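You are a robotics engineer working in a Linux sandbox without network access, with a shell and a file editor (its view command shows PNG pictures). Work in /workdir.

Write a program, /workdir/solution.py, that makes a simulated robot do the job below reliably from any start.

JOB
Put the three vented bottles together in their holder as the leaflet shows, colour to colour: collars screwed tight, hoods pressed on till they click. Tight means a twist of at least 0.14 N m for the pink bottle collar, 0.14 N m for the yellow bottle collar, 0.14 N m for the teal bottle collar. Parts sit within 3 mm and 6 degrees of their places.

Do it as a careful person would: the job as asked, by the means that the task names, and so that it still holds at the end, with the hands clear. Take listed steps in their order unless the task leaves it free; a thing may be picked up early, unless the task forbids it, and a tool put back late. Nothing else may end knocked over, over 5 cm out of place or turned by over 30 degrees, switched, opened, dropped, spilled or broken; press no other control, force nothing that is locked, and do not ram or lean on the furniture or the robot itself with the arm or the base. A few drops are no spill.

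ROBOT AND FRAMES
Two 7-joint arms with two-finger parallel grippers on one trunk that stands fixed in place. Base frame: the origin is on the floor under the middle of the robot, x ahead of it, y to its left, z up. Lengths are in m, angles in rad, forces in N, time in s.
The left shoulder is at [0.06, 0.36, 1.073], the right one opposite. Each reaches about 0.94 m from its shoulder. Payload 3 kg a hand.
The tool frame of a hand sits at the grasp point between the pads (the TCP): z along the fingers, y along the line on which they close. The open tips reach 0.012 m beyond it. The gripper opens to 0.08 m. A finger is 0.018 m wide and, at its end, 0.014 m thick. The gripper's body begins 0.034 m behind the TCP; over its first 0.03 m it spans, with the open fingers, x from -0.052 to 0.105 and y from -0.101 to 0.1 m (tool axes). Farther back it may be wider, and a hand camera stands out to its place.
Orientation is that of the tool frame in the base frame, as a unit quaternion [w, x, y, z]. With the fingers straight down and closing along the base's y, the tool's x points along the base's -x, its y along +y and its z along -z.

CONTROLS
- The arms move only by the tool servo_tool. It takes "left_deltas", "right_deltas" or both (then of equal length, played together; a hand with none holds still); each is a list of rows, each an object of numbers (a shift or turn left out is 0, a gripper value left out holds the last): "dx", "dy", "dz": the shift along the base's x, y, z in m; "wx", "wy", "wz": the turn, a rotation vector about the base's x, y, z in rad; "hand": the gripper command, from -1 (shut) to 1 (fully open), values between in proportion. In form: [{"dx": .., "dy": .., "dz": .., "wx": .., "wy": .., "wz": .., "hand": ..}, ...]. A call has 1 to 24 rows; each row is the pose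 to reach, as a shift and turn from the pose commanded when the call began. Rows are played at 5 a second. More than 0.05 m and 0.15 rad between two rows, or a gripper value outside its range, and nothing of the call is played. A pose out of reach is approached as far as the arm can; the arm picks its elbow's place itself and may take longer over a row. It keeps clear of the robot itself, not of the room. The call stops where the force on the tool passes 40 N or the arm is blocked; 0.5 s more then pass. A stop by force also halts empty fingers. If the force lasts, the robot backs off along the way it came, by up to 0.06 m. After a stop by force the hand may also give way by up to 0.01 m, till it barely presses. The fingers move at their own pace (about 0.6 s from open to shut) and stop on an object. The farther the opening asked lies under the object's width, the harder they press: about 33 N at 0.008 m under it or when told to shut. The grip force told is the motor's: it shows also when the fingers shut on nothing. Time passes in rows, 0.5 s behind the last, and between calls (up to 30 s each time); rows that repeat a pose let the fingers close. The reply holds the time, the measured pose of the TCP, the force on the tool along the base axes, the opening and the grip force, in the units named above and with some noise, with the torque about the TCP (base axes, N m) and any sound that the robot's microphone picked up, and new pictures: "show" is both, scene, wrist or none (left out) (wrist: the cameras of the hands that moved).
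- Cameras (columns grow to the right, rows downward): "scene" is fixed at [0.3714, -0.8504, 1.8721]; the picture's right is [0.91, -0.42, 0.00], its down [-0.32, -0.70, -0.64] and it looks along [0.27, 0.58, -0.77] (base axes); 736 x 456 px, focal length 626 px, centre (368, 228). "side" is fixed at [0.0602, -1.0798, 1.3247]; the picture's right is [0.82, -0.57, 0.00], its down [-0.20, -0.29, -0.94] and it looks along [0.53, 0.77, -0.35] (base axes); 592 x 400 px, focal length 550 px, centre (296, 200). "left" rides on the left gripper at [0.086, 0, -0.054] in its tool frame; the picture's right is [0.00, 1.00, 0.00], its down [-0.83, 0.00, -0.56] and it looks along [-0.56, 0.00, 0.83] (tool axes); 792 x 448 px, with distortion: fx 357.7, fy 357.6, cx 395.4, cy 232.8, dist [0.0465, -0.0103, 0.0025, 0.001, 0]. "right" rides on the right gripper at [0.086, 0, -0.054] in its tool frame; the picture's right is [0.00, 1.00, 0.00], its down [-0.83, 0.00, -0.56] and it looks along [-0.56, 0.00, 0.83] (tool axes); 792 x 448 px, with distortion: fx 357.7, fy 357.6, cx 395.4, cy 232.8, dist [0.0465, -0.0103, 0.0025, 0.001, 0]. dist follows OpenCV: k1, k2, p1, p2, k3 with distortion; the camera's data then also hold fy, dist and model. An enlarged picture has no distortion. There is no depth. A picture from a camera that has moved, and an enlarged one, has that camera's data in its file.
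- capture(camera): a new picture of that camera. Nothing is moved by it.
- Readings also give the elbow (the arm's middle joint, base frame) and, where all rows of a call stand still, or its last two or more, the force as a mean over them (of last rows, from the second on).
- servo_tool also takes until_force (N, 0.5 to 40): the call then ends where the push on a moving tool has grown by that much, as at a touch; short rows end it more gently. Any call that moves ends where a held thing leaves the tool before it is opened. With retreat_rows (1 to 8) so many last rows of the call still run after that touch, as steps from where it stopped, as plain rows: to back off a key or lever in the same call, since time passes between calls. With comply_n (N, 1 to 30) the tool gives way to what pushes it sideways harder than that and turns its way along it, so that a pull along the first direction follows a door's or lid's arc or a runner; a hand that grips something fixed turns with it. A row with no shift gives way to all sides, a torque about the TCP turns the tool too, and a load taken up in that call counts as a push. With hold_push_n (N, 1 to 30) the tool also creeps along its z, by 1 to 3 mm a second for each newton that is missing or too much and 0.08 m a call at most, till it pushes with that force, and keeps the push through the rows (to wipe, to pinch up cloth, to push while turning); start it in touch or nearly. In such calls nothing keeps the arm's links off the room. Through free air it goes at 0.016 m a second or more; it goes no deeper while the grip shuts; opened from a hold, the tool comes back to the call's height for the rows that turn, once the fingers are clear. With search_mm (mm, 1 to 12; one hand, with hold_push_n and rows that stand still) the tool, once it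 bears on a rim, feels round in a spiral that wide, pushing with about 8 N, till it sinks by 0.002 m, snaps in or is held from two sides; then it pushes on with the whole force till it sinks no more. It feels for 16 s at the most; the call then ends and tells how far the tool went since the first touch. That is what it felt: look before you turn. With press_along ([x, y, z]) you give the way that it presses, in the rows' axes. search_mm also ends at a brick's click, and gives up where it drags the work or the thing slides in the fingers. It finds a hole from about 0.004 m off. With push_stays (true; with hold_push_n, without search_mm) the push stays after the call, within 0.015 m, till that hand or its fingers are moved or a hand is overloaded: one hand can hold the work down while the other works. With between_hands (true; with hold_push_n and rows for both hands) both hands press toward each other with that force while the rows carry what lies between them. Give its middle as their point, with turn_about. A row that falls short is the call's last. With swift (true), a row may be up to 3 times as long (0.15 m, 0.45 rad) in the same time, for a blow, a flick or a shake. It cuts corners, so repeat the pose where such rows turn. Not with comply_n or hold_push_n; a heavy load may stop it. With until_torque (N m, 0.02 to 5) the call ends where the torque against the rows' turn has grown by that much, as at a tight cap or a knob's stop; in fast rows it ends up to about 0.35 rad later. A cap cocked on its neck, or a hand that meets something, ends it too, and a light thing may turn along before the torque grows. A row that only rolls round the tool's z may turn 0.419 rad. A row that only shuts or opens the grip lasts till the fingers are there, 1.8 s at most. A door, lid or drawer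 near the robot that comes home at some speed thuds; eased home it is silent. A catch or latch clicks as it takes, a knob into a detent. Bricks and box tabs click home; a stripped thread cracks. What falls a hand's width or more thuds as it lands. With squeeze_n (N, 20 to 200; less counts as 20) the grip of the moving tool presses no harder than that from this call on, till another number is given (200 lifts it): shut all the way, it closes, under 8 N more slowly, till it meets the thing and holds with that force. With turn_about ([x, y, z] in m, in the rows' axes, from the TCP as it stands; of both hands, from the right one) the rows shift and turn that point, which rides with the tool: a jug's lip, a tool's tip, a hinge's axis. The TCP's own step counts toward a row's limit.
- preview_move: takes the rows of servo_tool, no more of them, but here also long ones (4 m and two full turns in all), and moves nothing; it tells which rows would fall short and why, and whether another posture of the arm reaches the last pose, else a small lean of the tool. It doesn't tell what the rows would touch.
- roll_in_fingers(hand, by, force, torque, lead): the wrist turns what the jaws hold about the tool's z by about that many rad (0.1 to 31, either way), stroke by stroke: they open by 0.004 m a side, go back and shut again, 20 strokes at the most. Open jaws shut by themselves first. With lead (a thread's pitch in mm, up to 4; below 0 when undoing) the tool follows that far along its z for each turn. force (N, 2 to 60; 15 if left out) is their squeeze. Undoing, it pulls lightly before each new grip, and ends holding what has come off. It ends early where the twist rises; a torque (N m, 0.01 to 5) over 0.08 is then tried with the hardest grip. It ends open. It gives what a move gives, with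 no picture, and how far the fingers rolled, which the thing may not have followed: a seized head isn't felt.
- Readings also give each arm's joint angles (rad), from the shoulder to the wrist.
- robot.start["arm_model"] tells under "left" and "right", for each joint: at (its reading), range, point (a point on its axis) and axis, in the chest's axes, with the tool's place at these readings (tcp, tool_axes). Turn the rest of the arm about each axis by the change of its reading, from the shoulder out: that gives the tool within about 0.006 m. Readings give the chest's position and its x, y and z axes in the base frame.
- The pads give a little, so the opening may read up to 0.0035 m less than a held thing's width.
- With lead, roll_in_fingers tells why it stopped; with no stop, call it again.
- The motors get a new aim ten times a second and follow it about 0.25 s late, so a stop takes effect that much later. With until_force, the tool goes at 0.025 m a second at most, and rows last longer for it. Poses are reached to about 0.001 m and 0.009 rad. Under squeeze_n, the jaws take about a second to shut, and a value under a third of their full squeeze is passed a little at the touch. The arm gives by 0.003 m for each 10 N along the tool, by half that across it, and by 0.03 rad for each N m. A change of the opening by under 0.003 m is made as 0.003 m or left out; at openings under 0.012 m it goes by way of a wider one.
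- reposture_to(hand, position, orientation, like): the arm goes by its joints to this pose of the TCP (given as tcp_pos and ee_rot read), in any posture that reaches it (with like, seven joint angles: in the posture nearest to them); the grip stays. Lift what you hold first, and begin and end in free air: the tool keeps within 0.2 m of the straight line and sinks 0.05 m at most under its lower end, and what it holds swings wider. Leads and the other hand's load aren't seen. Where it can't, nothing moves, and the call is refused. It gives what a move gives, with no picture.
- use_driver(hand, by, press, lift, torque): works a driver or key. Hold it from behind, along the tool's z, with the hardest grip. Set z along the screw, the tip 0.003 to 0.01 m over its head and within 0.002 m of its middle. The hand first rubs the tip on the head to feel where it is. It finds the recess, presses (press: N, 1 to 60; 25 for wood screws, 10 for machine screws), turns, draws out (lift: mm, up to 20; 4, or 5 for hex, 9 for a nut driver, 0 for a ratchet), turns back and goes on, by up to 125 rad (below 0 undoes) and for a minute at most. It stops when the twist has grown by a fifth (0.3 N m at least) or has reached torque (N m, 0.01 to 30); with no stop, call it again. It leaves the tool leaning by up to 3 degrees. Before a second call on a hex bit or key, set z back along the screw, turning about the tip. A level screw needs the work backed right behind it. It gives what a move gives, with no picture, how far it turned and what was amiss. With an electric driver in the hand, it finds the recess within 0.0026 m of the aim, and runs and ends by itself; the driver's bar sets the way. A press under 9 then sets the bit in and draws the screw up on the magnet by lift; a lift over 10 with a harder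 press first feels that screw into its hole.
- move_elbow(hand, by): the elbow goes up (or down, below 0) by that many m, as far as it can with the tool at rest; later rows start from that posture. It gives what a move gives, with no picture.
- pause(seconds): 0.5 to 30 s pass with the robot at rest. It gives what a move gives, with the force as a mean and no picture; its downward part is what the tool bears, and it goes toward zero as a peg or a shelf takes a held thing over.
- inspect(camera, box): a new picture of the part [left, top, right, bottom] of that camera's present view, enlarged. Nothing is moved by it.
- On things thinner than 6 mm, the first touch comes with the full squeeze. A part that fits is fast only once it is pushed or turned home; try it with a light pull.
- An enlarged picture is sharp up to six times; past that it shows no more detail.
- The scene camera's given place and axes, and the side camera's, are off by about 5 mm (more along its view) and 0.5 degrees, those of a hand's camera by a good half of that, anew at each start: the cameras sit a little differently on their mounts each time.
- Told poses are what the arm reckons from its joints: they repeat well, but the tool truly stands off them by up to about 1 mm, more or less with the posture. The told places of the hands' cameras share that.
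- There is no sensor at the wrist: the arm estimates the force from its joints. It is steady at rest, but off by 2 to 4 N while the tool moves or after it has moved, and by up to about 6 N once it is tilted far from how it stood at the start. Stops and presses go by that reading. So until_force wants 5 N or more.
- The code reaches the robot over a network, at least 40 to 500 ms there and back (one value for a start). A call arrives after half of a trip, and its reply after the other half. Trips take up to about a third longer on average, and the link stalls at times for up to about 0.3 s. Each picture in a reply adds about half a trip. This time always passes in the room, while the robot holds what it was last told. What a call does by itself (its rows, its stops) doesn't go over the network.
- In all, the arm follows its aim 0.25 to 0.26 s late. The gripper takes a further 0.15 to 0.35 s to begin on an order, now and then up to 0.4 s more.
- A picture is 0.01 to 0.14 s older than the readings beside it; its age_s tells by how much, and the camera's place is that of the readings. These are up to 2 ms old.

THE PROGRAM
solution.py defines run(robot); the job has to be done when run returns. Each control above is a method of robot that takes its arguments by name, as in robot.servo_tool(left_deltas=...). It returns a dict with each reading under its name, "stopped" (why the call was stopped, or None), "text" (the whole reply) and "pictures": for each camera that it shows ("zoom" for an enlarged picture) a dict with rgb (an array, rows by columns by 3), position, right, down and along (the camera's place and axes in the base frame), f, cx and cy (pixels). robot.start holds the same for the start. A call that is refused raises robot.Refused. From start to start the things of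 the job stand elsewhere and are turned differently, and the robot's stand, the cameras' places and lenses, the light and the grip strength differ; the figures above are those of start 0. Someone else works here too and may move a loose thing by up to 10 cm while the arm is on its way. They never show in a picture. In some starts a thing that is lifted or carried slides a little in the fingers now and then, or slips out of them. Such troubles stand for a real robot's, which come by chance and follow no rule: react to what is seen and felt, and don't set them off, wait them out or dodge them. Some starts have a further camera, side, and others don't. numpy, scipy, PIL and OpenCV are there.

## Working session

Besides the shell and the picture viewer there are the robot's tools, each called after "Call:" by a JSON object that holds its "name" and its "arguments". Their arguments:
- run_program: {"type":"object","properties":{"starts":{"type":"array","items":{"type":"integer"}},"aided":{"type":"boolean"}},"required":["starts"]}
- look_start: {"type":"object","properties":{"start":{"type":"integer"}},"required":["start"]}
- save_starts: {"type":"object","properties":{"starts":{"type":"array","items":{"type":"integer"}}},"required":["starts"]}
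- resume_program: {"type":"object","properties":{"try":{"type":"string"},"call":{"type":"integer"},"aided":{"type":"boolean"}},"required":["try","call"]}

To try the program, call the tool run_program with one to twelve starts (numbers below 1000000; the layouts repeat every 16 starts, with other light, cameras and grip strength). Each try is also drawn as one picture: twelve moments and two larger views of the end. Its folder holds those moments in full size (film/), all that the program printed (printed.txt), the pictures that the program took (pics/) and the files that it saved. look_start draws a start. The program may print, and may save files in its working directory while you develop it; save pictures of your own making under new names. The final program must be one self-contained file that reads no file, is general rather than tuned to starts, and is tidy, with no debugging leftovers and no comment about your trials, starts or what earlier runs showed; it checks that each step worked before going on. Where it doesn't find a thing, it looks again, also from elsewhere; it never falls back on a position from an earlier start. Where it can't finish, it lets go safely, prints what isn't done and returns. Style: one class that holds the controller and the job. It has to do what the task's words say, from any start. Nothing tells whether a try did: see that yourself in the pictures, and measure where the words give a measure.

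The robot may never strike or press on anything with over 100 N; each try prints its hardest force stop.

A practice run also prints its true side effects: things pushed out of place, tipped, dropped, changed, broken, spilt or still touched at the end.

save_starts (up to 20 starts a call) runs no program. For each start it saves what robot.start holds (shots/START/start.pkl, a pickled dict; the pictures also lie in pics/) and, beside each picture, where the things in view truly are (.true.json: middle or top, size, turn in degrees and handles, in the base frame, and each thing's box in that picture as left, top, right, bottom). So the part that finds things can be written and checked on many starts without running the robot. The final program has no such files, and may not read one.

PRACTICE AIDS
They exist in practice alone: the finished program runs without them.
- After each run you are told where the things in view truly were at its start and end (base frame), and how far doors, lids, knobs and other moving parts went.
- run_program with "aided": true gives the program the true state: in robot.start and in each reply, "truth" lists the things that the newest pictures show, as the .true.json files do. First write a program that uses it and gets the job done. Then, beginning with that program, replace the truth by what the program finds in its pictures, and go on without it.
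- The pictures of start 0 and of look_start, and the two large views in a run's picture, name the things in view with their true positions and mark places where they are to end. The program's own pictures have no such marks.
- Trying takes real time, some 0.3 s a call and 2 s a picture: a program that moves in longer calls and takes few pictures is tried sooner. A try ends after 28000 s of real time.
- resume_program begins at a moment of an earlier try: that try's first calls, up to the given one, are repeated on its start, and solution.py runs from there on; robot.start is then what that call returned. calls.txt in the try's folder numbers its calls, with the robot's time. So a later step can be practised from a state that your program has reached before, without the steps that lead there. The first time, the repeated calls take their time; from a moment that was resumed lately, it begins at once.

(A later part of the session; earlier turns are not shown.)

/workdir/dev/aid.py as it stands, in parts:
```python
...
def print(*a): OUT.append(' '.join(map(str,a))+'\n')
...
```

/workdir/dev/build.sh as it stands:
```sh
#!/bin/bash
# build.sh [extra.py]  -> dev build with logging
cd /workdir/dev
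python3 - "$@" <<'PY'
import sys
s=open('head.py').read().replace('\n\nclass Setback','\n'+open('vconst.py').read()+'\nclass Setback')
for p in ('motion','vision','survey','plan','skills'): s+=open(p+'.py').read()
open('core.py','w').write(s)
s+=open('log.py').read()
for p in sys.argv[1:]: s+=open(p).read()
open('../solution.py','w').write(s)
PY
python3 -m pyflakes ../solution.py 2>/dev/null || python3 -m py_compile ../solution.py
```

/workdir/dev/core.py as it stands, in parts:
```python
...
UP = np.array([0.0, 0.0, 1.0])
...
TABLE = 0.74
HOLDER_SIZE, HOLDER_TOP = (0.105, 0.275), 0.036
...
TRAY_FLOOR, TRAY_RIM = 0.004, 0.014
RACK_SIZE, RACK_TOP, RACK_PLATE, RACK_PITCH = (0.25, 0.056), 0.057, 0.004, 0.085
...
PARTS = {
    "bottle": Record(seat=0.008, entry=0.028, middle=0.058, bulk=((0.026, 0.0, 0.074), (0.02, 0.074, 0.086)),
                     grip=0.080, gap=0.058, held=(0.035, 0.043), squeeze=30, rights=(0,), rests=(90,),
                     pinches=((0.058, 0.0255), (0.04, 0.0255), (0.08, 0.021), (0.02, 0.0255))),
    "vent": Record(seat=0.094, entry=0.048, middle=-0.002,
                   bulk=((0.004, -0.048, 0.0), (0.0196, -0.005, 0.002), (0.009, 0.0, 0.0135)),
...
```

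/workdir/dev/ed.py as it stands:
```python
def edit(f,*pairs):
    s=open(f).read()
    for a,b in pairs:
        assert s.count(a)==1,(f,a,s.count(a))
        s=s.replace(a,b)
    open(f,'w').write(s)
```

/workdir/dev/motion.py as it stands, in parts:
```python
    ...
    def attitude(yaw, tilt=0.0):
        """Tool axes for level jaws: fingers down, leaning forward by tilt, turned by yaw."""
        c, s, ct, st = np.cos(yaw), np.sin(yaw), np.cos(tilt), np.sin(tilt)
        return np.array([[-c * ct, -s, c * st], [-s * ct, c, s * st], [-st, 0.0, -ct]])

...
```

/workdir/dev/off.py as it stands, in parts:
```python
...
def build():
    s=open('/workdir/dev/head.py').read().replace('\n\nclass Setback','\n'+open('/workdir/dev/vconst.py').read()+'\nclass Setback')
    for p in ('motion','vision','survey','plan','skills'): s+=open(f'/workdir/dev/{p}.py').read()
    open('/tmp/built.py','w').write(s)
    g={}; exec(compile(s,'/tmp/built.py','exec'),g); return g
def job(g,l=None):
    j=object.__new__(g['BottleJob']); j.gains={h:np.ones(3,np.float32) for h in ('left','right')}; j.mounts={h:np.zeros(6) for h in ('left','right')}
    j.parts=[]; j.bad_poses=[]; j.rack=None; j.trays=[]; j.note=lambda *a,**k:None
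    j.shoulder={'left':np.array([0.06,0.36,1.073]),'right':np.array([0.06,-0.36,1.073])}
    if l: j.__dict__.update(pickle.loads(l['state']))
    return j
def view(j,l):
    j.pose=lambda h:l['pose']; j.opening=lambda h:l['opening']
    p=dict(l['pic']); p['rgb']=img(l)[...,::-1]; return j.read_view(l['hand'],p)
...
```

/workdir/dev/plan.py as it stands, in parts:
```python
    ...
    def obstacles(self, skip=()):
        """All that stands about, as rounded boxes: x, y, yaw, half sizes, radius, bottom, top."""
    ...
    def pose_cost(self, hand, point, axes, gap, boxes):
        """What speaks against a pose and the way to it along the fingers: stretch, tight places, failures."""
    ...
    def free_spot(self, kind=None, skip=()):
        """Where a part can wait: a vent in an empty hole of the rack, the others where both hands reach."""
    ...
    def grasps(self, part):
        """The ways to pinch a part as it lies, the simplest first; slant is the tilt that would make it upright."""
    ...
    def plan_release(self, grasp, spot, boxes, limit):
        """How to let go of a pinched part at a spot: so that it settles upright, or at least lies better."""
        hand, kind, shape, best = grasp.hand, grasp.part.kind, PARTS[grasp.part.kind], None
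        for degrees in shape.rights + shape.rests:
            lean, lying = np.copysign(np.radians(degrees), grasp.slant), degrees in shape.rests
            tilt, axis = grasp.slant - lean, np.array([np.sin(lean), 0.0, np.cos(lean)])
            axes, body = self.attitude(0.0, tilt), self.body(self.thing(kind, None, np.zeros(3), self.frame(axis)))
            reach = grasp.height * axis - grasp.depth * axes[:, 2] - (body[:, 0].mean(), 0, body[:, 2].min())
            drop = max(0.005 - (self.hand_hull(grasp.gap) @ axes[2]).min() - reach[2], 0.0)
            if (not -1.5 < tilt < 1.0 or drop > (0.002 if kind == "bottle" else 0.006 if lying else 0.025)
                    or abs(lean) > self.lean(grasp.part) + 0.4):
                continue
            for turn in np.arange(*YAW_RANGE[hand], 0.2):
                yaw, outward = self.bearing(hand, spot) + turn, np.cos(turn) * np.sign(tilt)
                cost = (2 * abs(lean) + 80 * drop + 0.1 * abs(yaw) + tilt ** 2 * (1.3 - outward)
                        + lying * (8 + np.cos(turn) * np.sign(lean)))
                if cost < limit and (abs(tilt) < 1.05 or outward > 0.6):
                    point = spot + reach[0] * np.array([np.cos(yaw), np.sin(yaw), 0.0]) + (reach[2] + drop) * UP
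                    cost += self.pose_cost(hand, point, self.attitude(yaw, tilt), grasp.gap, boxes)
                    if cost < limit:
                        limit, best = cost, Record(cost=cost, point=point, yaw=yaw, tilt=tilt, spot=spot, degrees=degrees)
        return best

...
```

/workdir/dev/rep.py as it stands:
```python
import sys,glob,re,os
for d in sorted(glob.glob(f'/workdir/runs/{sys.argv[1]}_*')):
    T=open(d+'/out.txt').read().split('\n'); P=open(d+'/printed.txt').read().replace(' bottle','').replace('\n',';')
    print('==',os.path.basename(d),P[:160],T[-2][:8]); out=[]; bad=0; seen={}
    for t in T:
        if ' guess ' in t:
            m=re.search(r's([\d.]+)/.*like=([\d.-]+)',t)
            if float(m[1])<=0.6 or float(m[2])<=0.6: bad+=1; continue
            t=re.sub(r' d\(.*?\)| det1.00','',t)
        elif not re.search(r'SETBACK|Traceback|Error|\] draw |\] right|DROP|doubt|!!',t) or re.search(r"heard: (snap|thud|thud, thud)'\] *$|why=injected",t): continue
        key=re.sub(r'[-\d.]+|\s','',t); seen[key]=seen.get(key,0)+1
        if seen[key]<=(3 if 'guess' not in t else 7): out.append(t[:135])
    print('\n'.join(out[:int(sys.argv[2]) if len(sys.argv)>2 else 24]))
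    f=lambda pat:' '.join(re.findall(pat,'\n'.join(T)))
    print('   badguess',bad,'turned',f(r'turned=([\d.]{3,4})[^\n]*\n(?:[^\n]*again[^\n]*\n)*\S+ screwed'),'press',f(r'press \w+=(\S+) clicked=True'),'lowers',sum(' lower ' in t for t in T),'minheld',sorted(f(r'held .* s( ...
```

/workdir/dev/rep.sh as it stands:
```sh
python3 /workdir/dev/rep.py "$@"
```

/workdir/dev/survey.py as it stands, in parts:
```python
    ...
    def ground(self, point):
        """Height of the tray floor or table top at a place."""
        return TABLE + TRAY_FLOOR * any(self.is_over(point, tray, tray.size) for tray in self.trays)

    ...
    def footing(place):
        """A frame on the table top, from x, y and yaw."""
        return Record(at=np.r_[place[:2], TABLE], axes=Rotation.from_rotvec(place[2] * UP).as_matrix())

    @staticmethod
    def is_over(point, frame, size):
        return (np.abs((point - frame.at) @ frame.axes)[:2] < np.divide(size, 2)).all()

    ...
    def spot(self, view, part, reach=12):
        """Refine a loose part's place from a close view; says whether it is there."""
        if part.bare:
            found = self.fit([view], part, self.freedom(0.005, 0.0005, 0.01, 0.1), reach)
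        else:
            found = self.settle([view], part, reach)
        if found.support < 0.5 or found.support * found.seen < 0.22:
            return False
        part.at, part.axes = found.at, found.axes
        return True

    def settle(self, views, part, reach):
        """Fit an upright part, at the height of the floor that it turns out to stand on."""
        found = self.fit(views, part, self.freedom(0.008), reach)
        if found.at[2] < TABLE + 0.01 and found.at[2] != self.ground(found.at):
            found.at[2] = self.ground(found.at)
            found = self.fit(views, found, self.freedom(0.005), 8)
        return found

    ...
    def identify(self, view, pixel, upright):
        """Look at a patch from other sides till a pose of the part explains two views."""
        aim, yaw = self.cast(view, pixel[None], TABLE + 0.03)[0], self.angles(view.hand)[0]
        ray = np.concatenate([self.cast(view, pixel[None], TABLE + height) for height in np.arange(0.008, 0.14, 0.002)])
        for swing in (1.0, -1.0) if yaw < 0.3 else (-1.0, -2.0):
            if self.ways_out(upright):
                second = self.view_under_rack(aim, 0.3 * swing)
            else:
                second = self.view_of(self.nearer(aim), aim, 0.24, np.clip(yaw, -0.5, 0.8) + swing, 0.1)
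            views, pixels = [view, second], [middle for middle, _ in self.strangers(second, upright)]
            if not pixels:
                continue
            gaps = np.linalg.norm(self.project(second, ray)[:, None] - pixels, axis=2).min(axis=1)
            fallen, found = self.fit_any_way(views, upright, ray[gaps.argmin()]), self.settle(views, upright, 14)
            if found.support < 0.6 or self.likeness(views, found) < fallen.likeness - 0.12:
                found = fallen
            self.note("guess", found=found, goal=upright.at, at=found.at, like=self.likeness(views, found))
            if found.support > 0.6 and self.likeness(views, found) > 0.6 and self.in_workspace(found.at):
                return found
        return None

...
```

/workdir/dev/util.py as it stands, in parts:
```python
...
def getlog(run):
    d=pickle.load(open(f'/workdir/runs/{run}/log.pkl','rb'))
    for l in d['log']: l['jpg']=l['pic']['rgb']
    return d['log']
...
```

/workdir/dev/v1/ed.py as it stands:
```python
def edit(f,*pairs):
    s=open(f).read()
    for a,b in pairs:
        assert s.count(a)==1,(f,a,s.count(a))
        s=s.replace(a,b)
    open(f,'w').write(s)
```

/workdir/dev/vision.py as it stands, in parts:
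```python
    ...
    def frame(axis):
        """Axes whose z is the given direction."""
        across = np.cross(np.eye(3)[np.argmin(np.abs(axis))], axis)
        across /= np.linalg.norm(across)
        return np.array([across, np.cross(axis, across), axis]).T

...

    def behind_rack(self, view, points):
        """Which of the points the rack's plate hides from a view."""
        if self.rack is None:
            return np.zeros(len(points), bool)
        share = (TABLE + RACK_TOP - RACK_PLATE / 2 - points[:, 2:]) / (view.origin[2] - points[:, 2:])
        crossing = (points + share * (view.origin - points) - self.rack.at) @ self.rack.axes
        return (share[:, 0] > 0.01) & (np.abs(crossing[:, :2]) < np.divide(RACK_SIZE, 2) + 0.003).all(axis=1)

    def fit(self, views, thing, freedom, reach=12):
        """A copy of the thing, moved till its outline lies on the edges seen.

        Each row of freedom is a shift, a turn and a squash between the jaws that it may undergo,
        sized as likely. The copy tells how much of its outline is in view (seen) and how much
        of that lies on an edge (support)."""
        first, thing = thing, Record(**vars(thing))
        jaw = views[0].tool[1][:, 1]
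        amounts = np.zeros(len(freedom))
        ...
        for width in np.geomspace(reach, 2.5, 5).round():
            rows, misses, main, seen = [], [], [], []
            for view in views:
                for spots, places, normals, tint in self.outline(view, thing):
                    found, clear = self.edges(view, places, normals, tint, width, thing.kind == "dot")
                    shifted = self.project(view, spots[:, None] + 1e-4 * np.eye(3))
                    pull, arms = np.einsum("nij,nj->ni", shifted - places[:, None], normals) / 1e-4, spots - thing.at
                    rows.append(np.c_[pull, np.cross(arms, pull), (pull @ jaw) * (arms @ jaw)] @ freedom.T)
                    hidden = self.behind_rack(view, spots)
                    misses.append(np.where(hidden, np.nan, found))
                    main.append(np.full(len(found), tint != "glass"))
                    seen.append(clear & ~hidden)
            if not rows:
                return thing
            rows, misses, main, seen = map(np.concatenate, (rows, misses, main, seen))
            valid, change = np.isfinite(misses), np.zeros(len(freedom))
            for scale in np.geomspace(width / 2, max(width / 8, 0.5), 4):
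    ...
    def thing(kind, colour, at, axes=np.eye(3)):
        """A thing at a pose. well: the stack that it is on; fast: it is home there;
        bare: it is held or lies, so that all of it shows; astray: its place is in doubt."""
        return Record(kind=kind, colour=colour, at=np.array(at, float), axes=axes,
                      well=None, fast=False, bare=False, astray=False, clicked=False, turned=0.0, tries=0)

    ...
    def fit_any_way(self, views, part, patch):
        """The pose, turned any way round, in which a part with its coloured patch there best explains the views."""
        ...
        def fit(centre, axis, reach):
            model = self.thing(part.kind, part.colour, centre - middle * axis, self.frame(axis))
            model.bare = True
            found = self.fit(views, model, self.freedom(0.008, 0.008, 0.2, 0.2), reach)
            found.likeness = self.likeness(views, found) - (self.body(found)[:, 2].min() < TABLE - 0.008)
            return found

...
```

View /tmp/s.png

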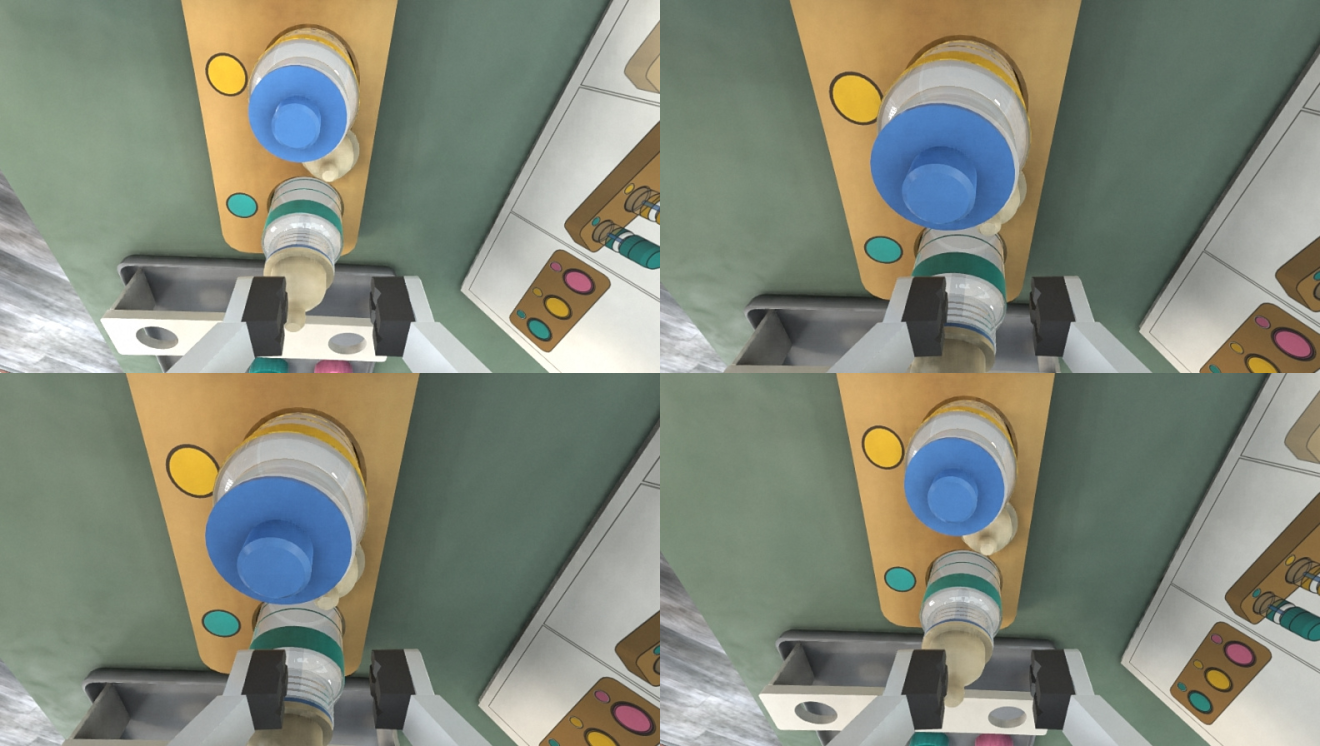

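```bash
cd /workdir/dev; python3 - <<'EOF'
from ed import edit
s=open('vision.py').read()
a=s.index('    def behind_rack('); b=s.index('    def fit(self')
s=s[:a]+'''    def hidden(self, view, points, thing):
        """Which points of a thing the rack's plate or a bottle in the holder hides from a view."""
        def crossing(height):
            share = (TABLE + height - points[:, 2:]) / (view.origin[2] - points[:, 2:])
            return points + share * (view.origin - points), share[:, 0] > 0.01

        hidden = np.zeros(len(points), bool)
        if self.rack:
            places, above = crossing(RACK_TOP - RACK_PLATE / 2)
            hidden |= above & self.is_over(places, self.rack, np.add(RACK_SIZE, 0.006))
        for bottle in self.parts:
            if bottle.well and bottle.kind == "bottle" and np.linalg.norm((bottle.at - thing.at)[:2]) > 0.02:
                for height in np.arange(HOLDER_TOP, PARTS["teat"].seat, 0.012):
                    places, above = crossing(height)
                    hidden |= above & (np.linalg.norm((places - bottle.at)[:, :2], axis=1) < 0.024)
        return hidden

'''+s[b:]
s=s.replace("self.behind_rack(view, spots)","self.hidden(view, spots, thing)")
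open('vision.py','w').write(s)
edit('survey.py',('''    def is_over(point, frame, size):
        return (np.abs((point - frame.at) @ frame.axes)[:2] < np.divide(size, 2)).all()''','''    def is_over(points, frame, size):
        return (np.abs((points - frame.at) @ frame.axes)[..., :2] < np.divide(size, 2)).all(axis=-1)'''),
('''        """Height of the tray floor or table top at a place."""
''','''        """Height of the holder's top, a tray's floor or the table at a place."""
        if self.is_over(point, self.footing(self.holder), HOLDER_SIZE):
            return TABLE + HOLDER_TOP
'''),
('''        """Refine a loose part's place from a close view; says whether it is there."""''','''        """Refine a loose part's place from a close view; says whether it is there, as far as that shows."""'''),
('''        if found.support < 0.5 or found.support * found.seen < 0.22:
            return False
''','''        if found.support < 0.5 or found.support * found.seen < 0.22:
            return found.seen < 0.35
'''),
('''        if found.at[2] < TABLE + 0.01 and found.at[2] != self.ground(found.at):''','''        if found.kind != "vent" and not found.well and found.at[2] != self.ground(found.at):'''),
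('''            fallen, found = self.fit_any_way(views, upright, ray[gaps.argmin()]), self.settle(views, upright, 14)
''','''            patch = ray[gaps.argmin()]
            if self.ground(patch) > TABLE + TRAY_RIM:
                upright.at = np.r_[patch[:2], self.ground(patch)]
            fallen, found = self.fit_any_way(views, upright, patch), self.settle(views, upright, 14)
'''))
EOF
grep -n "behind_rack" *.py | grep -v core
cat > t_chan.py <<'EOF'
from off import *
g=build(); R=g['Record']; UP=g['UP']
for run,t in (('023_start1',1180),('023_start2',800)):
    L=getlog(run); l=[l for l in L if l['clock']<t][-1]; j=job(g,l)
    p=[p for p in j.parts if p.kind=='collar' and p.colour=='teal'][0]; print(run,p.at.round(3),p.axes[:,2].round(2),p.astray,'holder',j.holder.round(3)); p.astray=False
    boxes=j.obstacles([p]); spot=j.free_spot(skip=[p]); ok=[]
    G=j.grasps(p)
    for q in G:
        c=j.pose_cost(q.hand,q.point,j.attitude(q.yaw,q.tilt),q.gap,boxes)
        if c<np.inf: ok.append((c+q.cost,q))
    print(len(G),len(ok))
    for c,q in sorted(ok,key=lambda x:x[0])[:4]: print(round(c,1),q.hand,'yaw %.2f tilt %.2f slant %.2f h %.3f d %.3f'%(q.yaw,q.tilt,q.slant,q.height,q.depth),j.plan_release(q,spot,boxes,1e3))
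EOF
python3 t_chan.py
```

```text
023_start1 [ 0.785 -0.052  0.775] [ 0.02  0.68 -0.73] True holder [0.782 0.114 0.001]
32256 161
3.2 right yaw 1.54 tilt 0.17 slant 2.57 h 0.005 d 0.007 None
3.3 right yaw 1.54 tilt 0.17 slant 2.57 h 0.005 d 0.010 None
3.4 right yaw 1.54 tilt 0.09 slant 2.48 h 0.005 d 0.007 None
3.5 right yaw 1.54 tilt 0.09 slant 2.48 h 0.005 d 0.010 None
023_start2 [ 0.75  -0.085  0.77 ] [-0.51  0.51 -0.69] True holder [ 0.747  0.084 -0.068]
32004 0
```

```bash
cd /workdir/dev; python3 - <<'EOF'
from ed import edit
edit('plan.py',('''        """How to let go of a pinched part at a spot: so that it settles upright, or at least lies better."""
        hand, kind, shape, best = grasp.hand, grasp.part.kind, PARTS[grasp.part.kind], None
        for degrees in shape.rights + shape.rests:
            lean, lying = np.copysign(np.radians(degrees), grasp.slant), degrees in shape.rests
''','''        """How to let go of a pinched part at a spot: so that it settles upright, lies better or at least lies free."""
        hand, kind, shape, best = grasp.hand, grasp.part.kind, PARTS[grasp.part.kind], None
        as_it_is = (np.degrees(self.lean(grasp.part)),) if np.linalg.norm(spot - grasp.part.at) > 0.06 else ()
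        for degrees in shape.rights + shape.rests + as_it_is:
            lean, lying = np.copysign(np.radians(degrees), grasp.slant), degrees not in shape.rights
'''))
EOF
sed -i 's/behind_rack(\([a-z]*\), *\([a-z]*\))/hidden(\1,\2,t)/' t_*.py; python3 t_chan.py | head -4 | cut -c1-220; ./build.sh; cat t_seat.py | head -20; time python3 t_seat.py 022 2>&1 | tail -12
```

```text
023_start1 [ 0.785 -0.052  0.775] [ 0.02  0.68 -0.73] True holder [0.782 0.114 0.001]
32256 161
3.2 right yaw 1.54 tilt 0.17 slant 2.57 h 0.005 d 0.007 namespace(cost=np.float64(12.220608616688619), point=array([0.66297135, 0.03717275, 0.77303822]), yaw=np.float64(3.5838375080313125), tilt=np.float64(0.174532925199
3.3 right yaw 1.54 tilt 0.17 slant 2.57 h 0.005 d 0.010 namespace(cost=np.float64(12.220608616688619), point=array([0.66344218, 0.0373957 , 0.77599265]), yaw=np.float64(3.5838375080313125), tilt=np.float64(0.174532925199
from off import *
import glob,os,collections
g=build(); UP=g['UP']; R=collections.defaultdict(list)
NAMES={'bottle':'vented','vent':'vent tube','teat':'teat','collar':'collar','hood':'hood'}
for d in sorted(sum((glob.glob(f'../runs/{n}_*') for n in sys.argv[1:]),[])):
    for i,l in enumerate(getlog(os.path.basename(d))):
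        if l['stack'][-1]!='carry': continue
        j=job(g,l); ps=[p for p in j.parts if p.astray and abs(p.at[2]-g['TABLE']-g['PARTS'][p.kind].seat)<0.001]
        if not ps: continue
        p=ps[0]; well=min(g['COLOURS'],key=lambda w:np.linalg.norm(j.seat(p.kind,w)-p.at)); v=view(j,l)
        try: m=j.thing(p.kind,p.colour,j.spot_seat(v,p.kind,well))
        except Exception as e: continue
        m.well=well
        a=j.fit([v],m,j.freedom(0.002,0.001,0.03),12); b=j.fit([v],m,j.freedom(0.003,0.002,0.15),12)
        c=[t for t in l['truth'] or [] if NAMES[p.kind] in t['name']]; t=min(c,key=lambda t:np.linalg.norm(t['centre']-p.at),default=None)
        R[p.kind].append((a.support,j.lean(a),np.linalg.norm((a.at-m.at)[:2]),(a.at-m.at)[2],b.support,j.lean(b),t['tilt'] if t else -1,os.path.basename(d),i))
for k,r in R.items():
    print(k,len(r),'median',np.median([x[:6] for x in r],axis=0).round(3))
    for x in sorted(r)[:6]+sorted(r,key=lambda x:-x[5])[:3]+[x for x in r if x[6]>3]: print('   s%.2f l%.3f xy%.4f z%.4f | s%.2f l%.3f | tt%d %s %d'%x)
   s0.92 l0.014 xy0.0001 z0.0007 | s0.89 l0.062 | tt0 022_start22 84
   s0.85 l0.008 xy0.0004 z0.0004 | s0.82 l0.061 | tt0 022_start23 68
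hood 18 median [ 0.955  0.032  0.    -0.001  0.955  0.054]
   s0.70 l0.027 xy0.0010 z-0.0013 | s0.72 l0.040 | tt0 022_start22 103
   s0.71 l0.028 xy0.0007 z-0.0008 | s0.73 l0.104 | tt0 022_start26 112
   s0.79 l0.032 xy0.0007 z-0.0005 | s0.83 l0.054 | tt0 022_start23 95
   s0.81 l0.007 xy0.0005 z-0.0008 | s0.80 l0.008 | tt0 022_start26 102
   s0.81 l0.037 xy0.0001 z-0.0007 | s0.81 l0.057 | tt0 022_start24 106
   s0.87 l0.027 xy0.0004 z0.0001 | s0.88 l0.051 | tt0 022_start25 94
   s0.71 l0.028 xy0.0007 z-0.0008 | s0.73 l0.104 | tt0 022_start26 112
   s0.95 l0.038 xy0.0003 z-0.0008 | s0.95 l0.067 | tt0 022_start24 101
   s0.96 l0.035 xy0.0004 z-0.0005 | s0.95 l0.064 | tt0 022_start24 111
real	0m15.870s
user	0m15.494s
sys	0m0.230s
```

Call:
{"name": "run_program", "arguments": {"starts": [30,31,32,33,34,35,36,37], "aided": true}}

```text
start 30: the program ran to its end; ended at 829 s after 452 calls; force stops 0; side effects: none; picture: runs/031_start30/film.png
truly, at the start (base frame, m): bamboo bottle holder middle [0.747, 0.007, 0.758], turned -90.0 degrees; pink vented bottle middle [0.716, 0.247, 0.787], turned -90.0 degrees; blue vent tube middle [0.631, -0.218, 0.78], turned -90.0 degrees; latex teat middle [0.631, -0.293, 0.761], turned -90.0 degrees; yellow vented bottle middle [0.801, 0.247, 0.787], turned -90.0 degrees; blue vent tube middle [0.716, -0.218, 0.78], turned -90.0 degrees; latex teat middle [0.716, -0.293, 0.761], turned -90.0 degrees; teal vented bottle middle [0.631, 0.247, 0.787], turned -90.0 degrees; blue vent tube middle [0.801, -0.218, 0.78], turned -90.0 degrees; latex teat middle [0.801, -0.293, 0.761], turned -90.0 degrees; pink bottle collar middle [0.801, -0.371, 0.755], turned -135.0 degrees; pink bottle hood middle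 [0.801, 0.34, 0.762], turned -135.0 degrees; yellow bottle collar middle [0.631, -0.371, 0.755], turned -135.0 degrees; yellow bottle hood middle [0.716, 0.34, 0.762], turned -135.0 degrees; teal bottle collar middle [0.716, -0.371, 0.755], turned -135.0 degrees; teal bottle hood middle [0.631, 0.34, 0.762], turned -135.0 degrees
truly, at the end (base frame, m): bamboo bottle holder middle [0.748, 0.007, 0.758], turned -90.0 degrees; pink vented bottle middle [0.759, 0.097, 0.791], turned -95.0 degrees; blue vent tube middle [0.759, 0.097, 0.816], turned -65.0 degrees; latex teat middle [0.759, 0.098, 0.853], turned -70.0 degrees; yellow vented bottle middle [0.759, 0.007, 0.791], turned -99.0 degrees; blue vent tube middle [0.759, -0.083, 0.816], turned -119.0 degrees; latex teat middle [0.759, -0.082, 0.853], turned -120.0 degrees; teal vented bottle middle [0.759, -0.082, 0.791], turned -130.0 degrees; blue vent tube middle [0.76, 0.007, 0.816], turned -99.0 degrees; latex teat middle [0.76, 0.007, 0.853], turned -115.0 degrees; pink bottle collar middle [0.759, 0.097, 0.836], turned 82.0 degrees; pink bottle hood middle [0.759, 0.097, 0.859], turned -98.0 degrees; yellow bottle collar middle [0.759, 0.007, 0.836], turned -10.0 degrees; yellow bottle hood middle [0.759, 0.007, 0.859], turned -85.0 degrees; teal bottle collar middle [0.759, -0.082, 0.836], turned -42.0 degrees; teal bottle hood middle [0.759, -0.082, 0.859], turned -120.0 degrees
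pink bottle: done
yellow bottle: done
teal bottle: done

start 31: the program ran to its end; ended at 786 s after 502 calls; force stops 0; side effects: none; picture: runs/031_start31/film.png
truly, at the start (base frame, m): bamboo bottle holder middle [0.641, 0.043, 0.758], turned -90.0 degrees; pink vented bottle middle [0.61, 0.283, 0.787], turned -90.0 degrees; blue vent tube middle [0.525, -0.183, 0.78], turned -90.0 degrees; latex teat middle [0.525, -0.258, 0.761], turned -90.0 degrees; yellow vented bottle middle [0.695, 0.283, 0.787], turned -90.0 degrees; blue vent tube middle [0.61, -0.183, 0.78], turned -90.0 degrees; latex teat middle [0.61, -0.258, 0.761], turned -90.0 degrees; teal vented bottle middle [0.525, 0.282, 0.787], turned -90.0 degrees; blue vent tube middle [0.695, -0.183, 0.78], turned -90.0 degrees; latex teat middle [0.695, -0.258, 0.761], turned -90.0 degrees; pink bottle collar middle [0.695, -0.336, 0.755], turned -135.0 degrees; pink bottle hood middle [0.695, 0.376, 0.762], turned -135.0 degrees; yellow bottle collar middle [0.525, -0.336, 0.755], turned -135.0 degrees; yellow bottle hood middle [0.61, 0.376, 0.762], turned -135.0 degrees; teal bottle collar middle [0.61, -0.336, 0.755], turned -135.0 degrees; teal bottle hood middle [0.525, 0.375, 0.762], turned -135.0 degrees
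truly, at the end (base frame, m): bamboo bottle holder middle [0.641, 0.042, 0.758], turned -90.0 degrees; pink vented bottle middle [0.653, 0.132, 0.791], turned -130.0 degrees; blue vent tube middle [0.653, -0.048, 0.816], turned -103.0 degrees; latex teat middle [0.653, 0.133, 0.853], turned -124.0 degrees; yellow vented bottle middle [0.653, 0.042, 0.791], turned -104.0 degrees; blue vent tube middle [0.653, 0.133, 0.816], turned -132.0 degrees; latex teat middle [0.653, -0.048, 0.853], turned -105.0 degrees; teal vented bottle middle [0.653, -0.048, 0.791], turned -100.0 degrees; blue vent tube middle [0.654, 0.042, 0.816], turned -105.0 degrees; latex teat middle [0.654, 0.043, 0.853], turned -95.0 degrees; pink bottle collar middle [0.653, 0.132, 0.836], turned -54.0 degrees; pink bottle hood middle [0.653, 0.132, 0.859], turned -176.0 degrees; yellow bottle collar middle [0.653, 0.042, 0.836], turned -25.0 degrees; yellow bottle hood middle [0.653, 0.042, 0.859], turned -90.0 degrees; teal bottle collar middle [0.653, -0.048, 0.836], turned -25.0 degrees; teal bottle hood middle [0.653, -0.048, 0.859], turned -179.0 degrees
pink bottle: done
yellow bottle: done
teal bottle: done

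start 32: the program ran to its end; ended at 757 s after 484 calls; force stops 0; side effects: none; picture: runs/031_start32/film.png
truly, at the start (base frame, m): bamboo bottle holder middle [0.782, 0.043, 0.758], turned -90.0 degrees; pink vented bottle middle [0.752, 0.283, 0.787], turned -90.0 degrees; blue vent tube middle [0.677, -0.192, 0.78], turned -87.0 degrees; latex teat middle [0.682, -0.267, 0.761], turned -87.0 degrees; yellow vented bottle middle [0.837, 0.283, 0.787], turned -90.0 degrees; blue vent tube middle [0.762, -0.187, 0.78], turned -87.0 degrees; latex teat middle [0.767, -0.262, 0.761], turned -87.0 degrees; teal vented bottle middle [0.667, 0.283, 0.787], turned -90.0 degrees; blue vent tube middle [0.847, -0.182, 0.78], turned -87.0 degrees; latex teat middle [0.851, -0.257, 0.761], turned -87.0 degrees; pink bottle collar middle [0.856, -0.335, 0.755], turned -132.0 degrees; pink bottle hood middle [0.837, 0.376, 0.762], turned -135.0 degrees; yellow bottle collar middle [0.686, -0.345, 0.755], turned -132.0 degrees; yellow bottle hood middle [0.752, 0.376, 0.762], turned -135.0 degrees; teal bottle collar middle [0.771, -0.34, 0.755], turned -132.0 degrees; teal bottle hood middle [0.667, 0.376, 0.762], turned -135.0 degrees
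truly, at the end (base frame, m): bamboo bottle holder middle [0.783, 0.043, 0.758], turned -90.0 degrees; pink vented bottle middle [0.794, 0.133, 0.791], turned 48.0 degrees; blue vent tube middle [0.794, 0.133, 0.816], turned 105.0 degrees; latex teat middle [0.794, -0.047, 0.853], turned -108.0 degrees; yellow vented bottle middle [0.794, 0.042, 0.791], turned -103.0 degrees; blue vent tube middle [0.794, -0.047, 0.816], turned -92.0 degrees; latex teat middle [0.794, 0.133, 0.853], turned 67.0 degrees; teal vented bottle middle [0.794, -0.047, 0.791], turned -119.0 degrees; blue vent tube middle [0.794, 0.042, 0.816], turned -77.0 degrees; latex teat middle [0.794, 0.042, 0.853], turned -81.0 degrees; pink bottle collar middle [0.794, 0.133, 0.836], turned 175.0 degrees; pink bottle hood middle [0.794, 0.133, 0.859], turned -177.0 degrees; yellow bottle collar middle [0.794, 0.042, 0.836], turned 24.0 degrees; yellow bottle hood middle [0.794, 0.042, 0.859], turned 178.0 degrees; teal bottle collar middle [0.794, -0.047, 0.836], turned 109.0 degrees; teal bottle hood middle [0.794, -0.047, 0.859], turned -120.0 degrees
pink bottle: done
yellow bottle: done
teal bottle: done

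start 33: the program ran to its end; ended at 772 s after 525 calls; force stops 0; side effects: none; picture: runs/031_start33/film.png
truly, at the start (base frame, m): bamboo bottle holder middle [0.782, 0.113, 0.758], turned -90.0 degrees; pink vented bottle middle [0.752, 0.353, 0.787], turned -90.0 degrees; blue vent tube middle [0.667, -0.112, 0.78], turned -90.0 degrees; latex teat middle [0.667, -0.187, 0.761], turned -90.0 degrees; yellow vented bottle middle [0.837, 0.353, 0.787], turned -90.0 degrees; blue vent tube middle [0.752, -0.112, 0.78], turned -90.0 degrees; latex teat middle [0.752, -0.187, 0.761], turned -90.0 degrees; teal vented bottle middle [0.667, 0.353, 0.787], turned -90.0 degrees; blue vent tube middle [0.837, -0.112, 0.78], turned -90.0 degrees; latex teat middle [0.837, -0.187, 0.761], turned -90.0 degrees; pink bottle collar middle [0.837, -0.265, 0.755], turned -135.0 degrees; pink bottle hood middle [0.837, 0.446, 0.762], turned -135.0 degrees; yellow bottle collar middle [0.667, -0.265, 0.755], turned -135.0 degrees; yellow bottle hood middle [0.752, 0.446, 0.762], turned -135.0 degrees; teal bottle collar middle [0.752, -0.265, 0.755], turned -135.0 degrees; teal bottle hood middle [0.667, 0.446, 0.762], turned -135.0 degrees
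truly, at the end (base frame, m): bamboo bottle holder middle [0.783, 0.113, 0.758], turned -90.0 degrees; pink vented bottle middle [0.795, 0.203, 0.791], turned -104.0 degrees; blue vent tube middle [0.795, 0.113, 0.816], turned -103.0 degrees; latex teat middle [0.795, 0.203, 0.853], turned -65.0 degrees; yellow vented bottle middle [0.795, 0.113, 0.791], turned -100.0 degrees; blue vent tube middle [0.795, 0.203, 0.816], turned -79.0 degrees; latex teat middle [0.795, 0.113, 0.853], turned -104.0 degrees; teal vented bottle middle [0.794, 0.023, 0.791], turned -99.0 degrees; blue vent tube middle [0.794, 0.023, 0.816], turned -85.0 degrees; latex teat middle [0.794, 0.023, 0.853], turned -87.0 degrees; pink bottle collar middle [0.795, 0.203, 0.836], turned 62.0 degrees; pink bottle hood middle [0.795, 0.203, 0.859], turned -177.0 degrees; yellow bottle collar middle [0.795, 0.113, 0.836], turned -20.0 degrees; yellow bottle hood middle [0.795, 0.113, 0.859], turned 177.0 degrees; teal bottle collar middle [0.794, 0.023, 0.836], turned -7.0 degrees; teal bottle hood middle [0.794, 0.023, 0.859], turned -94.0 degrees
pink bottle: done
yellow bottle: done
teal bottle: done

start 34: the program ran to its end; ended at 804 s after 537 calls; force stops 0; side effects: none; picture: runs/031_start34/film.png
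truly, at the start (base frame, m): bamboo bottle holder middle [0.747, 0.084, 0.758], turned -94.0 degrees; pink vented bottle middle [0.716, 0.318, 0.787], turned -90.0 degrees; blue vent tube middle [0.631, -0.148, 0.78], turned -90.0 degrees; latex teat middle [0.631, -0.223, 0.761], turned -90.0 degrees; yellow vented bottle middle [0.801, 0.318, 0.787], turned -90.0 degrees; blue vent tube middle [0.716, -0.148, 0.78], turned -90.0 degrees; latex teat middle [0.716, -0.223, 0.761], turned -90.0 degrees; teal vented bottle middle [0.631, 0.318, 0.787], turned -90.0 degrees; blue vent tube middle [0.801, -0.148, 0.78], turned -90.0 degrees; latex teat middle [0.801, -0.223, 0.761], turned -90.0 degrees; pink bottle collar middle [0.801, -0.301, 0.755], turned -135.0 degrees; pink bottle hood middle [0.801, 0.411, 0.762], turned -135.0 degrees; yellow bottle collar middle [0.631, -0.301, 0.755], turned -135.0 degrees; yellow bottle hood middle [0.716, 0.411, 0.762], turned -135.0 degrees; teal bottle collar middle [0.716, -0.301, 0.755], turned -135.0 degrees; teal bottle hood middle [0.631, 0.411, 0.762], turned -135.0 degrees
truly, at the end (base frame, m): bamboo bottle holder middle [0.747, 0.084, 0.758], turned -94.0 degrees; pink vented bottle middle [0.765, 0.174, 0.791], turned -85.0 degrees; blue vent tube middle [0.764, 0.174, 0.816], turned -84.0 degrees; latex teat middle [0.764, 0.174, 0.853], turned -39.0 degrees; yellow vented bottle middle [0.759, 0.084, 0.791], turned -161.0 degrees; blue vent tube middle [0.76, 0.083, 0.816], turned -94.0 degrees; teal vented bottle middle [0.753, -0.006, 0.791], turned -106.0 degrees; blue vent tube middle [0.753, -0.006, 0.816], turned -103.0 degrees; pink bottle collar middle [0.765, 0.174, 0.836], turned -73.0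 degrees; pink bottle hood middle [0.765, 0.174, 0.859], turned 129.0 degrees; yellow bottle collar middle [0.759, 0.084, 0.836], turned 117.0 degrees; yellow bottle hood middle [0.759, 0.084, 0.859], turned -178.0 degrees; teal bottle collar middle [0.753, -0.006, 0.836], turned -27.0 degrees; teal bottle hood middle [0.753, -0.006, 0.859], turned -179.0 degrees; grey bottle tray middle [0.716, 0.363, 0.747], turned -90.0 degrees
pink bottle: done
yellow bottle: done
teal bottle: done

start 35: the program ran to its end; ended at 741 s after 468 calls; force stops 0; side effects: none; picture: runs/031_start35/film.png
truly, at the start (base frame, m): bamboo bottle holder middle [0.711, 0.113, 0.758], turned -90.0 degrees; pink vented bottle middle [0.681, 0.353, 0.787], turned -90.0 degrees; blue vent tube middle [0.596, -0.112, 0.78], turned -90.0 degrees; latex teat middle [0.596, -0.187, 0.761], turned -90.0 degrees; yellow vented bottle middle [0.766, 0.353, 0.787], turned -90.0 degrees; blue vent tube middle [0.681, -0.112, 0.78], turned -90.0 degrees; latex teat middle [0.681, -0.187, 0.761], turned -90.0 degrees; teal vented bottle middle [0.596, 0.353, 0.787], turned -90.0 degrees; blue vent tube middle [0.766, -0.112, 0.78], turned -90.0 degrees; latex teat middle [0.766, -0.187, 0.761], turned -90.0 degrees; pink bottle collar middle [0.766, -0.265, 0.755], turned -135.0 degrees; pink bottle hood middle [0.766, 0.446, 0.762], turned -135.0 degrees; yellow bottle collar middle [0.596, -0.265, 0.755], turned -135.0 degrees; yellow bottle hood middle [0.681, 0.446, 0.762], turned -135.0 degrees; teal bottle collar middle [0.681, -0.265, 0.755], turned -135.0 degrees; teal bottle hood middle [0.596, 0.446, 0.762], turned -135.0 degrees
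truly, at the end (base frame, m): bamboo bottle holder middle [0.712, 0.113, 0.758], turned -90.0 degrees; pink vented bottle middle [0.724, 0.204, 0.791], turned -101.0 degrees; blue vent tube middle [0.723, 0.113, 0.816], turned -117.0 degrees; latex teat middle [0.724, 0.204, 0.853], turned -101.0 degrees; yellow vented bottle middle [0.723, 0.113, 0.791], turned -117.0 degrees; blue vent tube middle [0.724, 0.204, 0.816], turned -99.0 degrees; latex teat middle [0.723, 0.023, 0.853], turned -96.0 degrees; teal vented bottle middle [0.724, 0.023, 0.791], turned -105.0 degrees; blue vent tube middle [0.724, 0.023, 0.816], turned -109.0 degrees; latex teat middle [0.723, 0.114, 0.853], turned -106.0 degrees; pink bottle collar middle [0.724, 0.204, 0.836], turned 33.0 degrees; pink bottle hood middle [0.724, 0.204, 0.859], turned -179.0 degrees; yellow bottle collar middle [0.723, 0.113, 0.836], turned -5.0 degrees; yellow bottle hood middle [0.723, 0.113, 0.859], turned -180.0 degrees; teal bottle collar middle [0.724, 0.023, 0.836], turned 90.0 degrees; teal bottle hood middle [0.724, 0.023, 0.859], turned -177.0 degrees
pink bottle: done
yellow bottle: done
teal bottle: done

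start 36: the program ran to its end; ended at 836 s after 538 calls; force stops 0; side effects: none; picture: runs/031_start36/film.png
truly, at the start (base frame, m): bamboo bottle holder middle [0.782, 0.113, 0.758], turned -90.0 degrees; pink vented bottle middle [0.752, 0.353, 0.787], turned -90.0 degrees; blue vent tube middle [0.667, -0.112, 0.78], turned -90.0 degrees; latex teat middle [0.667, -0.187, 0.761], turned -90.0 degrees; yellow vented bottle middle [0.837, 0.353, 0.787], turned -90.0 degrees; blue vent tube middle [0.752, -0.112, 0.78], turned -90.0 degrees; latex teat middle [0.752, -0.187, 0.761], turned -90.0 degrees; teal vented bottle middle [0.667, 0.353, 0.787], turned -90.0 degrees; blue vent tube middle [0.837, -0.112, 0.78], turned -90.0 degrees; latex teat middle [0.837, -0.187, 0.761], turned -90.0 degrees; pink bottle collar middle [0.837, -0.265, 0.755], turned -135.0 degrees; pink bottle hood middle [0.837, 0.446, 0.762], turned -135.0 degrees; yellow bottle collar middle [0.667, -0.265, 0.755], turned -135.0 degrees; yellow bottle hood middle [0.752, 0.446, 0.762], turned -135.0 degrees; teal bottle collar middle [0.752, -0.265, 0.755], turned -135.0 degrees; teal bottle hood middle [0.667, 0.446, 0.762], turned -135.0 degrees
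truly, at the end (base frame, m): bamboo bottle holder middle [0.783, 0.113, 0.758], turned -90.0 degrees; pink vented bottle middle [0.794, 0.203, 0.791], turned -100.0 degrees; blue vent tube middle [0.795, 0.203, 0.816], turned -105.0 degrees; latex teat middle [0.794, 0.113, 0.853], turned -60.0 degrees; yellow vented bottle middle [0.794, 0.113, 0.791], turned -99.0 degrees; blue vent tube middle [0.794, 0.113, 0.816], turned -72.0 degrees; latex teat middle [0.794, 0.203, 0.853], turned -117.0 degrees; teal vented bottle middle [0.794, 0.023, 0.791], turned -97.0 degrees; blue vent tube middle [0.794, 0.023, 0.816], turned -86.0 degrees; latex teat middle [0.794, 0.023, 0.853], turned -85.0 degrees; pink bottle collar middle [0.794, 0.203, 0.836], turned -22.0 degrees; pink bottle hood middle [0.794, 0.203, 0.859], turned -178.0 degrees; yellow bottle collar middle [0.794, 0.113, 0.836], turned -12.0 degrees; yellow bottle hood middle [0.794, 0.113, 0.859], turned 177.0 degrees; teal bottle collar middle [0.794, 0.023, 0.836], turned -8.0 degrees; teal bottle hood middle [0.794, 0.023, 0.859], turned -93.0 degrees
pink bottle: done
yellow bottle: done
teal bottle: done

start 37: the program ran to its end; ended at 752 s after 473 calls; force stops 0; side effects: none; picture: runs/031_start37/film.png
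truly, at the start (base frame, m): bamboo bottle holder middle [0.57, 0.043, 0.758], turned -90.0 degrees; pink vented bottle middle [0.539, 0.282, 0.787], turned -90.0 degrees; blue vent tube middle [0.455, -0.183, 0.78], turned -90.0 degrees; latex teat middle [0.455, -0.258, 0.761], turned -90.0 degrees; yellow vented bottle middle [0.624, 0.283, 0.787], turned -90.0 degrees; blue vent tube middle [0.54, -0.183, 0.78], turned -90.0 degrees; latex teat middle [0.54, -0.258, 0.761], turned -90.0 degrees; teal vented bottle middle [0.454, 0.282, 0.787], turned -90.0 degrees; blue vent tube middle [0.625, -0.183, 0.78], turned -90.0 degrees; latex teat middle [0.625, -0.258, 0.761], turned -90.0 degrees; pink bottle collar middle [0.625, -0.336, 0.755], turned -135.0 degrees; pink bottle hood middle [0.624, 0.376, 0.762], turned -135.0 degrees; yellow bottle collar middle [0.455, -0.336, 0.755], turned -135.0 degrees; yellow bottle hood middle [0.539, 0.375, 0.762], turned -135.0 degrees; teal bottle collar middle [0.54, -0.336, 0.755], turned -135.0 degrees; teal bottle hood middle [0.454, 0.375, 0.762], turned -135.0 degrees
truly, at the end (base frame, m): bamboo bottle holder middle [0.57, 0.042, 0.758], turned -90.0 degrees; pink vented bottle middle [0.581, 0.132, 0.791], turned -166.0 degrees; blue vent tube middle [0.582, -0.048, 0.816], turned -116.0 degrees; latex teat middle [0.581, 0.132, 0.853], turned -165.0 degrees; yellow vented bottle middle [0.582, 0.042, 0.791], turned -127.0 degrees; blue vent tube middle [0.581, 0.132, 0.816], turned -157.0 degrees; latex teat middle [0.582, -0.048, 0.853], turned -127.0 degrees; teal vented bottle middle [0.582, -0.048, 0.791], turned -115.0 degrees; blue vent tube middle [0.582, 0.043, 0.816], turned -128.0 degrees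; latex teat middle [0.582, 0.043, 0.853], turned -112.0 degrees; pink bottle collar middle [0.581, 0.132, 0.836], turned -154.0 degrees; pink bottle hood middle [0.581, 0.132, 0.859], turned -178.0 degrees; yellow bottle collar middle [0.582, 0.042, 0.836], turned -43.0 degrees; yellow bottle hood middle [0.582, 0.042, 0.859], turned -93.0 degrees; teal bottle collar middle [0.582, -0.048, 0.836], turned -40.0 degrees; teal bottle hood middle [0.582, -0.048, 0.859], turned -90.0 degrees
pink bottle: done
yellow bottle: done
teal bottle: done
```

```bash
cd /workdir/dev; ./rep.sh 031 14 | cut -c1-190
```

```text
== 031_start30 pink: done;yellow: done;teal: done; cpu 22.6

   badguess 0 turned 9.91 9.38 9.35 press 23 30 30 lowers 15 minheld ['0.57', '0.65']
== 031_start31 pink: done;yellow: done;teal: done; cpu 33.8
[263] SETBACK why=it did not stay as it was put
[282] guess lean0.369 s0.88/1.00 err(-1.0 -0.9 0.4) tt22 at=[0.6471 0.1322 0.8425] like=0.8758
[336] SETBACK why=it did not stay as it was put
[564] SETBACK why=stopped in row 9 (right hand): the force on the tool changed by as much as was asked; the 
[573] guess lean0.000 s0.89/1.00 err(0.2 0.7 -0.2) tt0 at=[ 0.6942 -0.3393  0.744 ] like=1.2822
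   badguess 0 turned 9.54 9.74 10.2 press 23 23 23 lowers 16 minheld ['0.67', '0.74']
== 031_start32 pink: done;yellow: done;teal: done; cpu 25.3

   badguess 0 turned 9.46 9.40 13.4 press 16 23 30 lowers 16 minheld ['0.57', '0.68']
== 031_start33 pink: done;yellow: done;teal: done; cpu 27.6

   badguess 0 turned 9.46 9.59 9.76 press 30 30 23 lowers 18 minheld ['0.53', '0.60']
== 031_start34 pink: done;yellow: done;teal: done; cpu 35.8
[80] !! left [0.7844, 0.2268, 0.9346] 0.0 [] stopped in row 6 (left hand): the held thing left the tool; the commanded pose is now the 
[80] SETBACK why=stopped in row 6 (left hand): the held thing left the tool; the commanded pose is now the 
[89] guess lean1.578 s0.88/1.00 err(0.2 -0.6 -0.7) tt90 at=[0.8164 0.3011 0.7696] like=1.475
[94] SETBACK why=it is not where it was
[101] guess lean0.000 s0.76/1.00 err(0.5 -0.3 0.0) tt0 at=[0.6875 0.3567 0.744 ] like=1.3184
[142] right yellow bottle left c1.7 yaw-1.75 tilt0.09 h0.058 d0.004 -> 0 yaw-3.66 tilt-1.49 z0.798
[142] SETBACK why=it is out of reach that way
[145] right yellow bottle left c1.9 yaw-1.75 tilt0.17 h0.058 d0.004 -> 0 yaw-3.26 tilt-1.40 z0.799
[184] guess lean0.000 s0.79/1.00 err(0.7 -0.1 0.0) tt0 at=[0.6137 0.0139 0.74  ] like=1.3895
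[585] SETBACK why=the arm fell short
[616] guess lean0.000 s0.99/1.00 err(-0.1 0.3 -0.2) tt0 at=[0.6169 0.0133 0.74  ] like=1.3781
   badguess 0 turned 9.58 9.71 9.46 press 23 23 16 lowers 15 minheld ['0.53', '0.57']
== 031_start35 pink: done;yellow: done;teal: done; cpu 25.3
[526] SETBACK why=stopped in row 8 (right hand): the force on the tool changed by as much as was asked; the 
[535] guess lean0.000 s0.91/1.00 err(-0.2 0.8 -0.2) tt0 at=[ 0.7638 -0.2682  0.744 ] like=1.2959
   badguess 0 turned 9.70 9.98 9.38 press 23 30 23 lowers 15 minheld ['0.65', '0.76']
== 031_start36 pink: done;yellow: done;teal: done; cpu 31.3
[605] SETBACK why=stopped in row 9 (right hand): the force on the tool changed by as much as was asked; the 
[614] guess lean0.000 s0.92/1.00 err(-0.1 -1.6 -0.2) tt0 at=[ 0.8349 -0.2716  0.744 ] like=1.3131
   badguess 0 turned 9.44 9.43 9.64 press 30 23 23 lowers 18 minheld ['0.63', '0.68']
== 031_start37 pink: done;yellow: done;teal: done; cpu 24.9
[520] SETBACK why=stopped in row 8 (right hand): the force on the tool changed by as much as was asked; the 
[529] guess lean0.000 s0.88/1.00 err(0.1 1.0 -0.2) tt0 at=[ 0.6221 -0.341   0.744 ] like=1.2695
   badguess 0 turned 9.90 10.0 10.6 press 23 30 23 lowers 15 minheld ['0.68', '0.75']
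```

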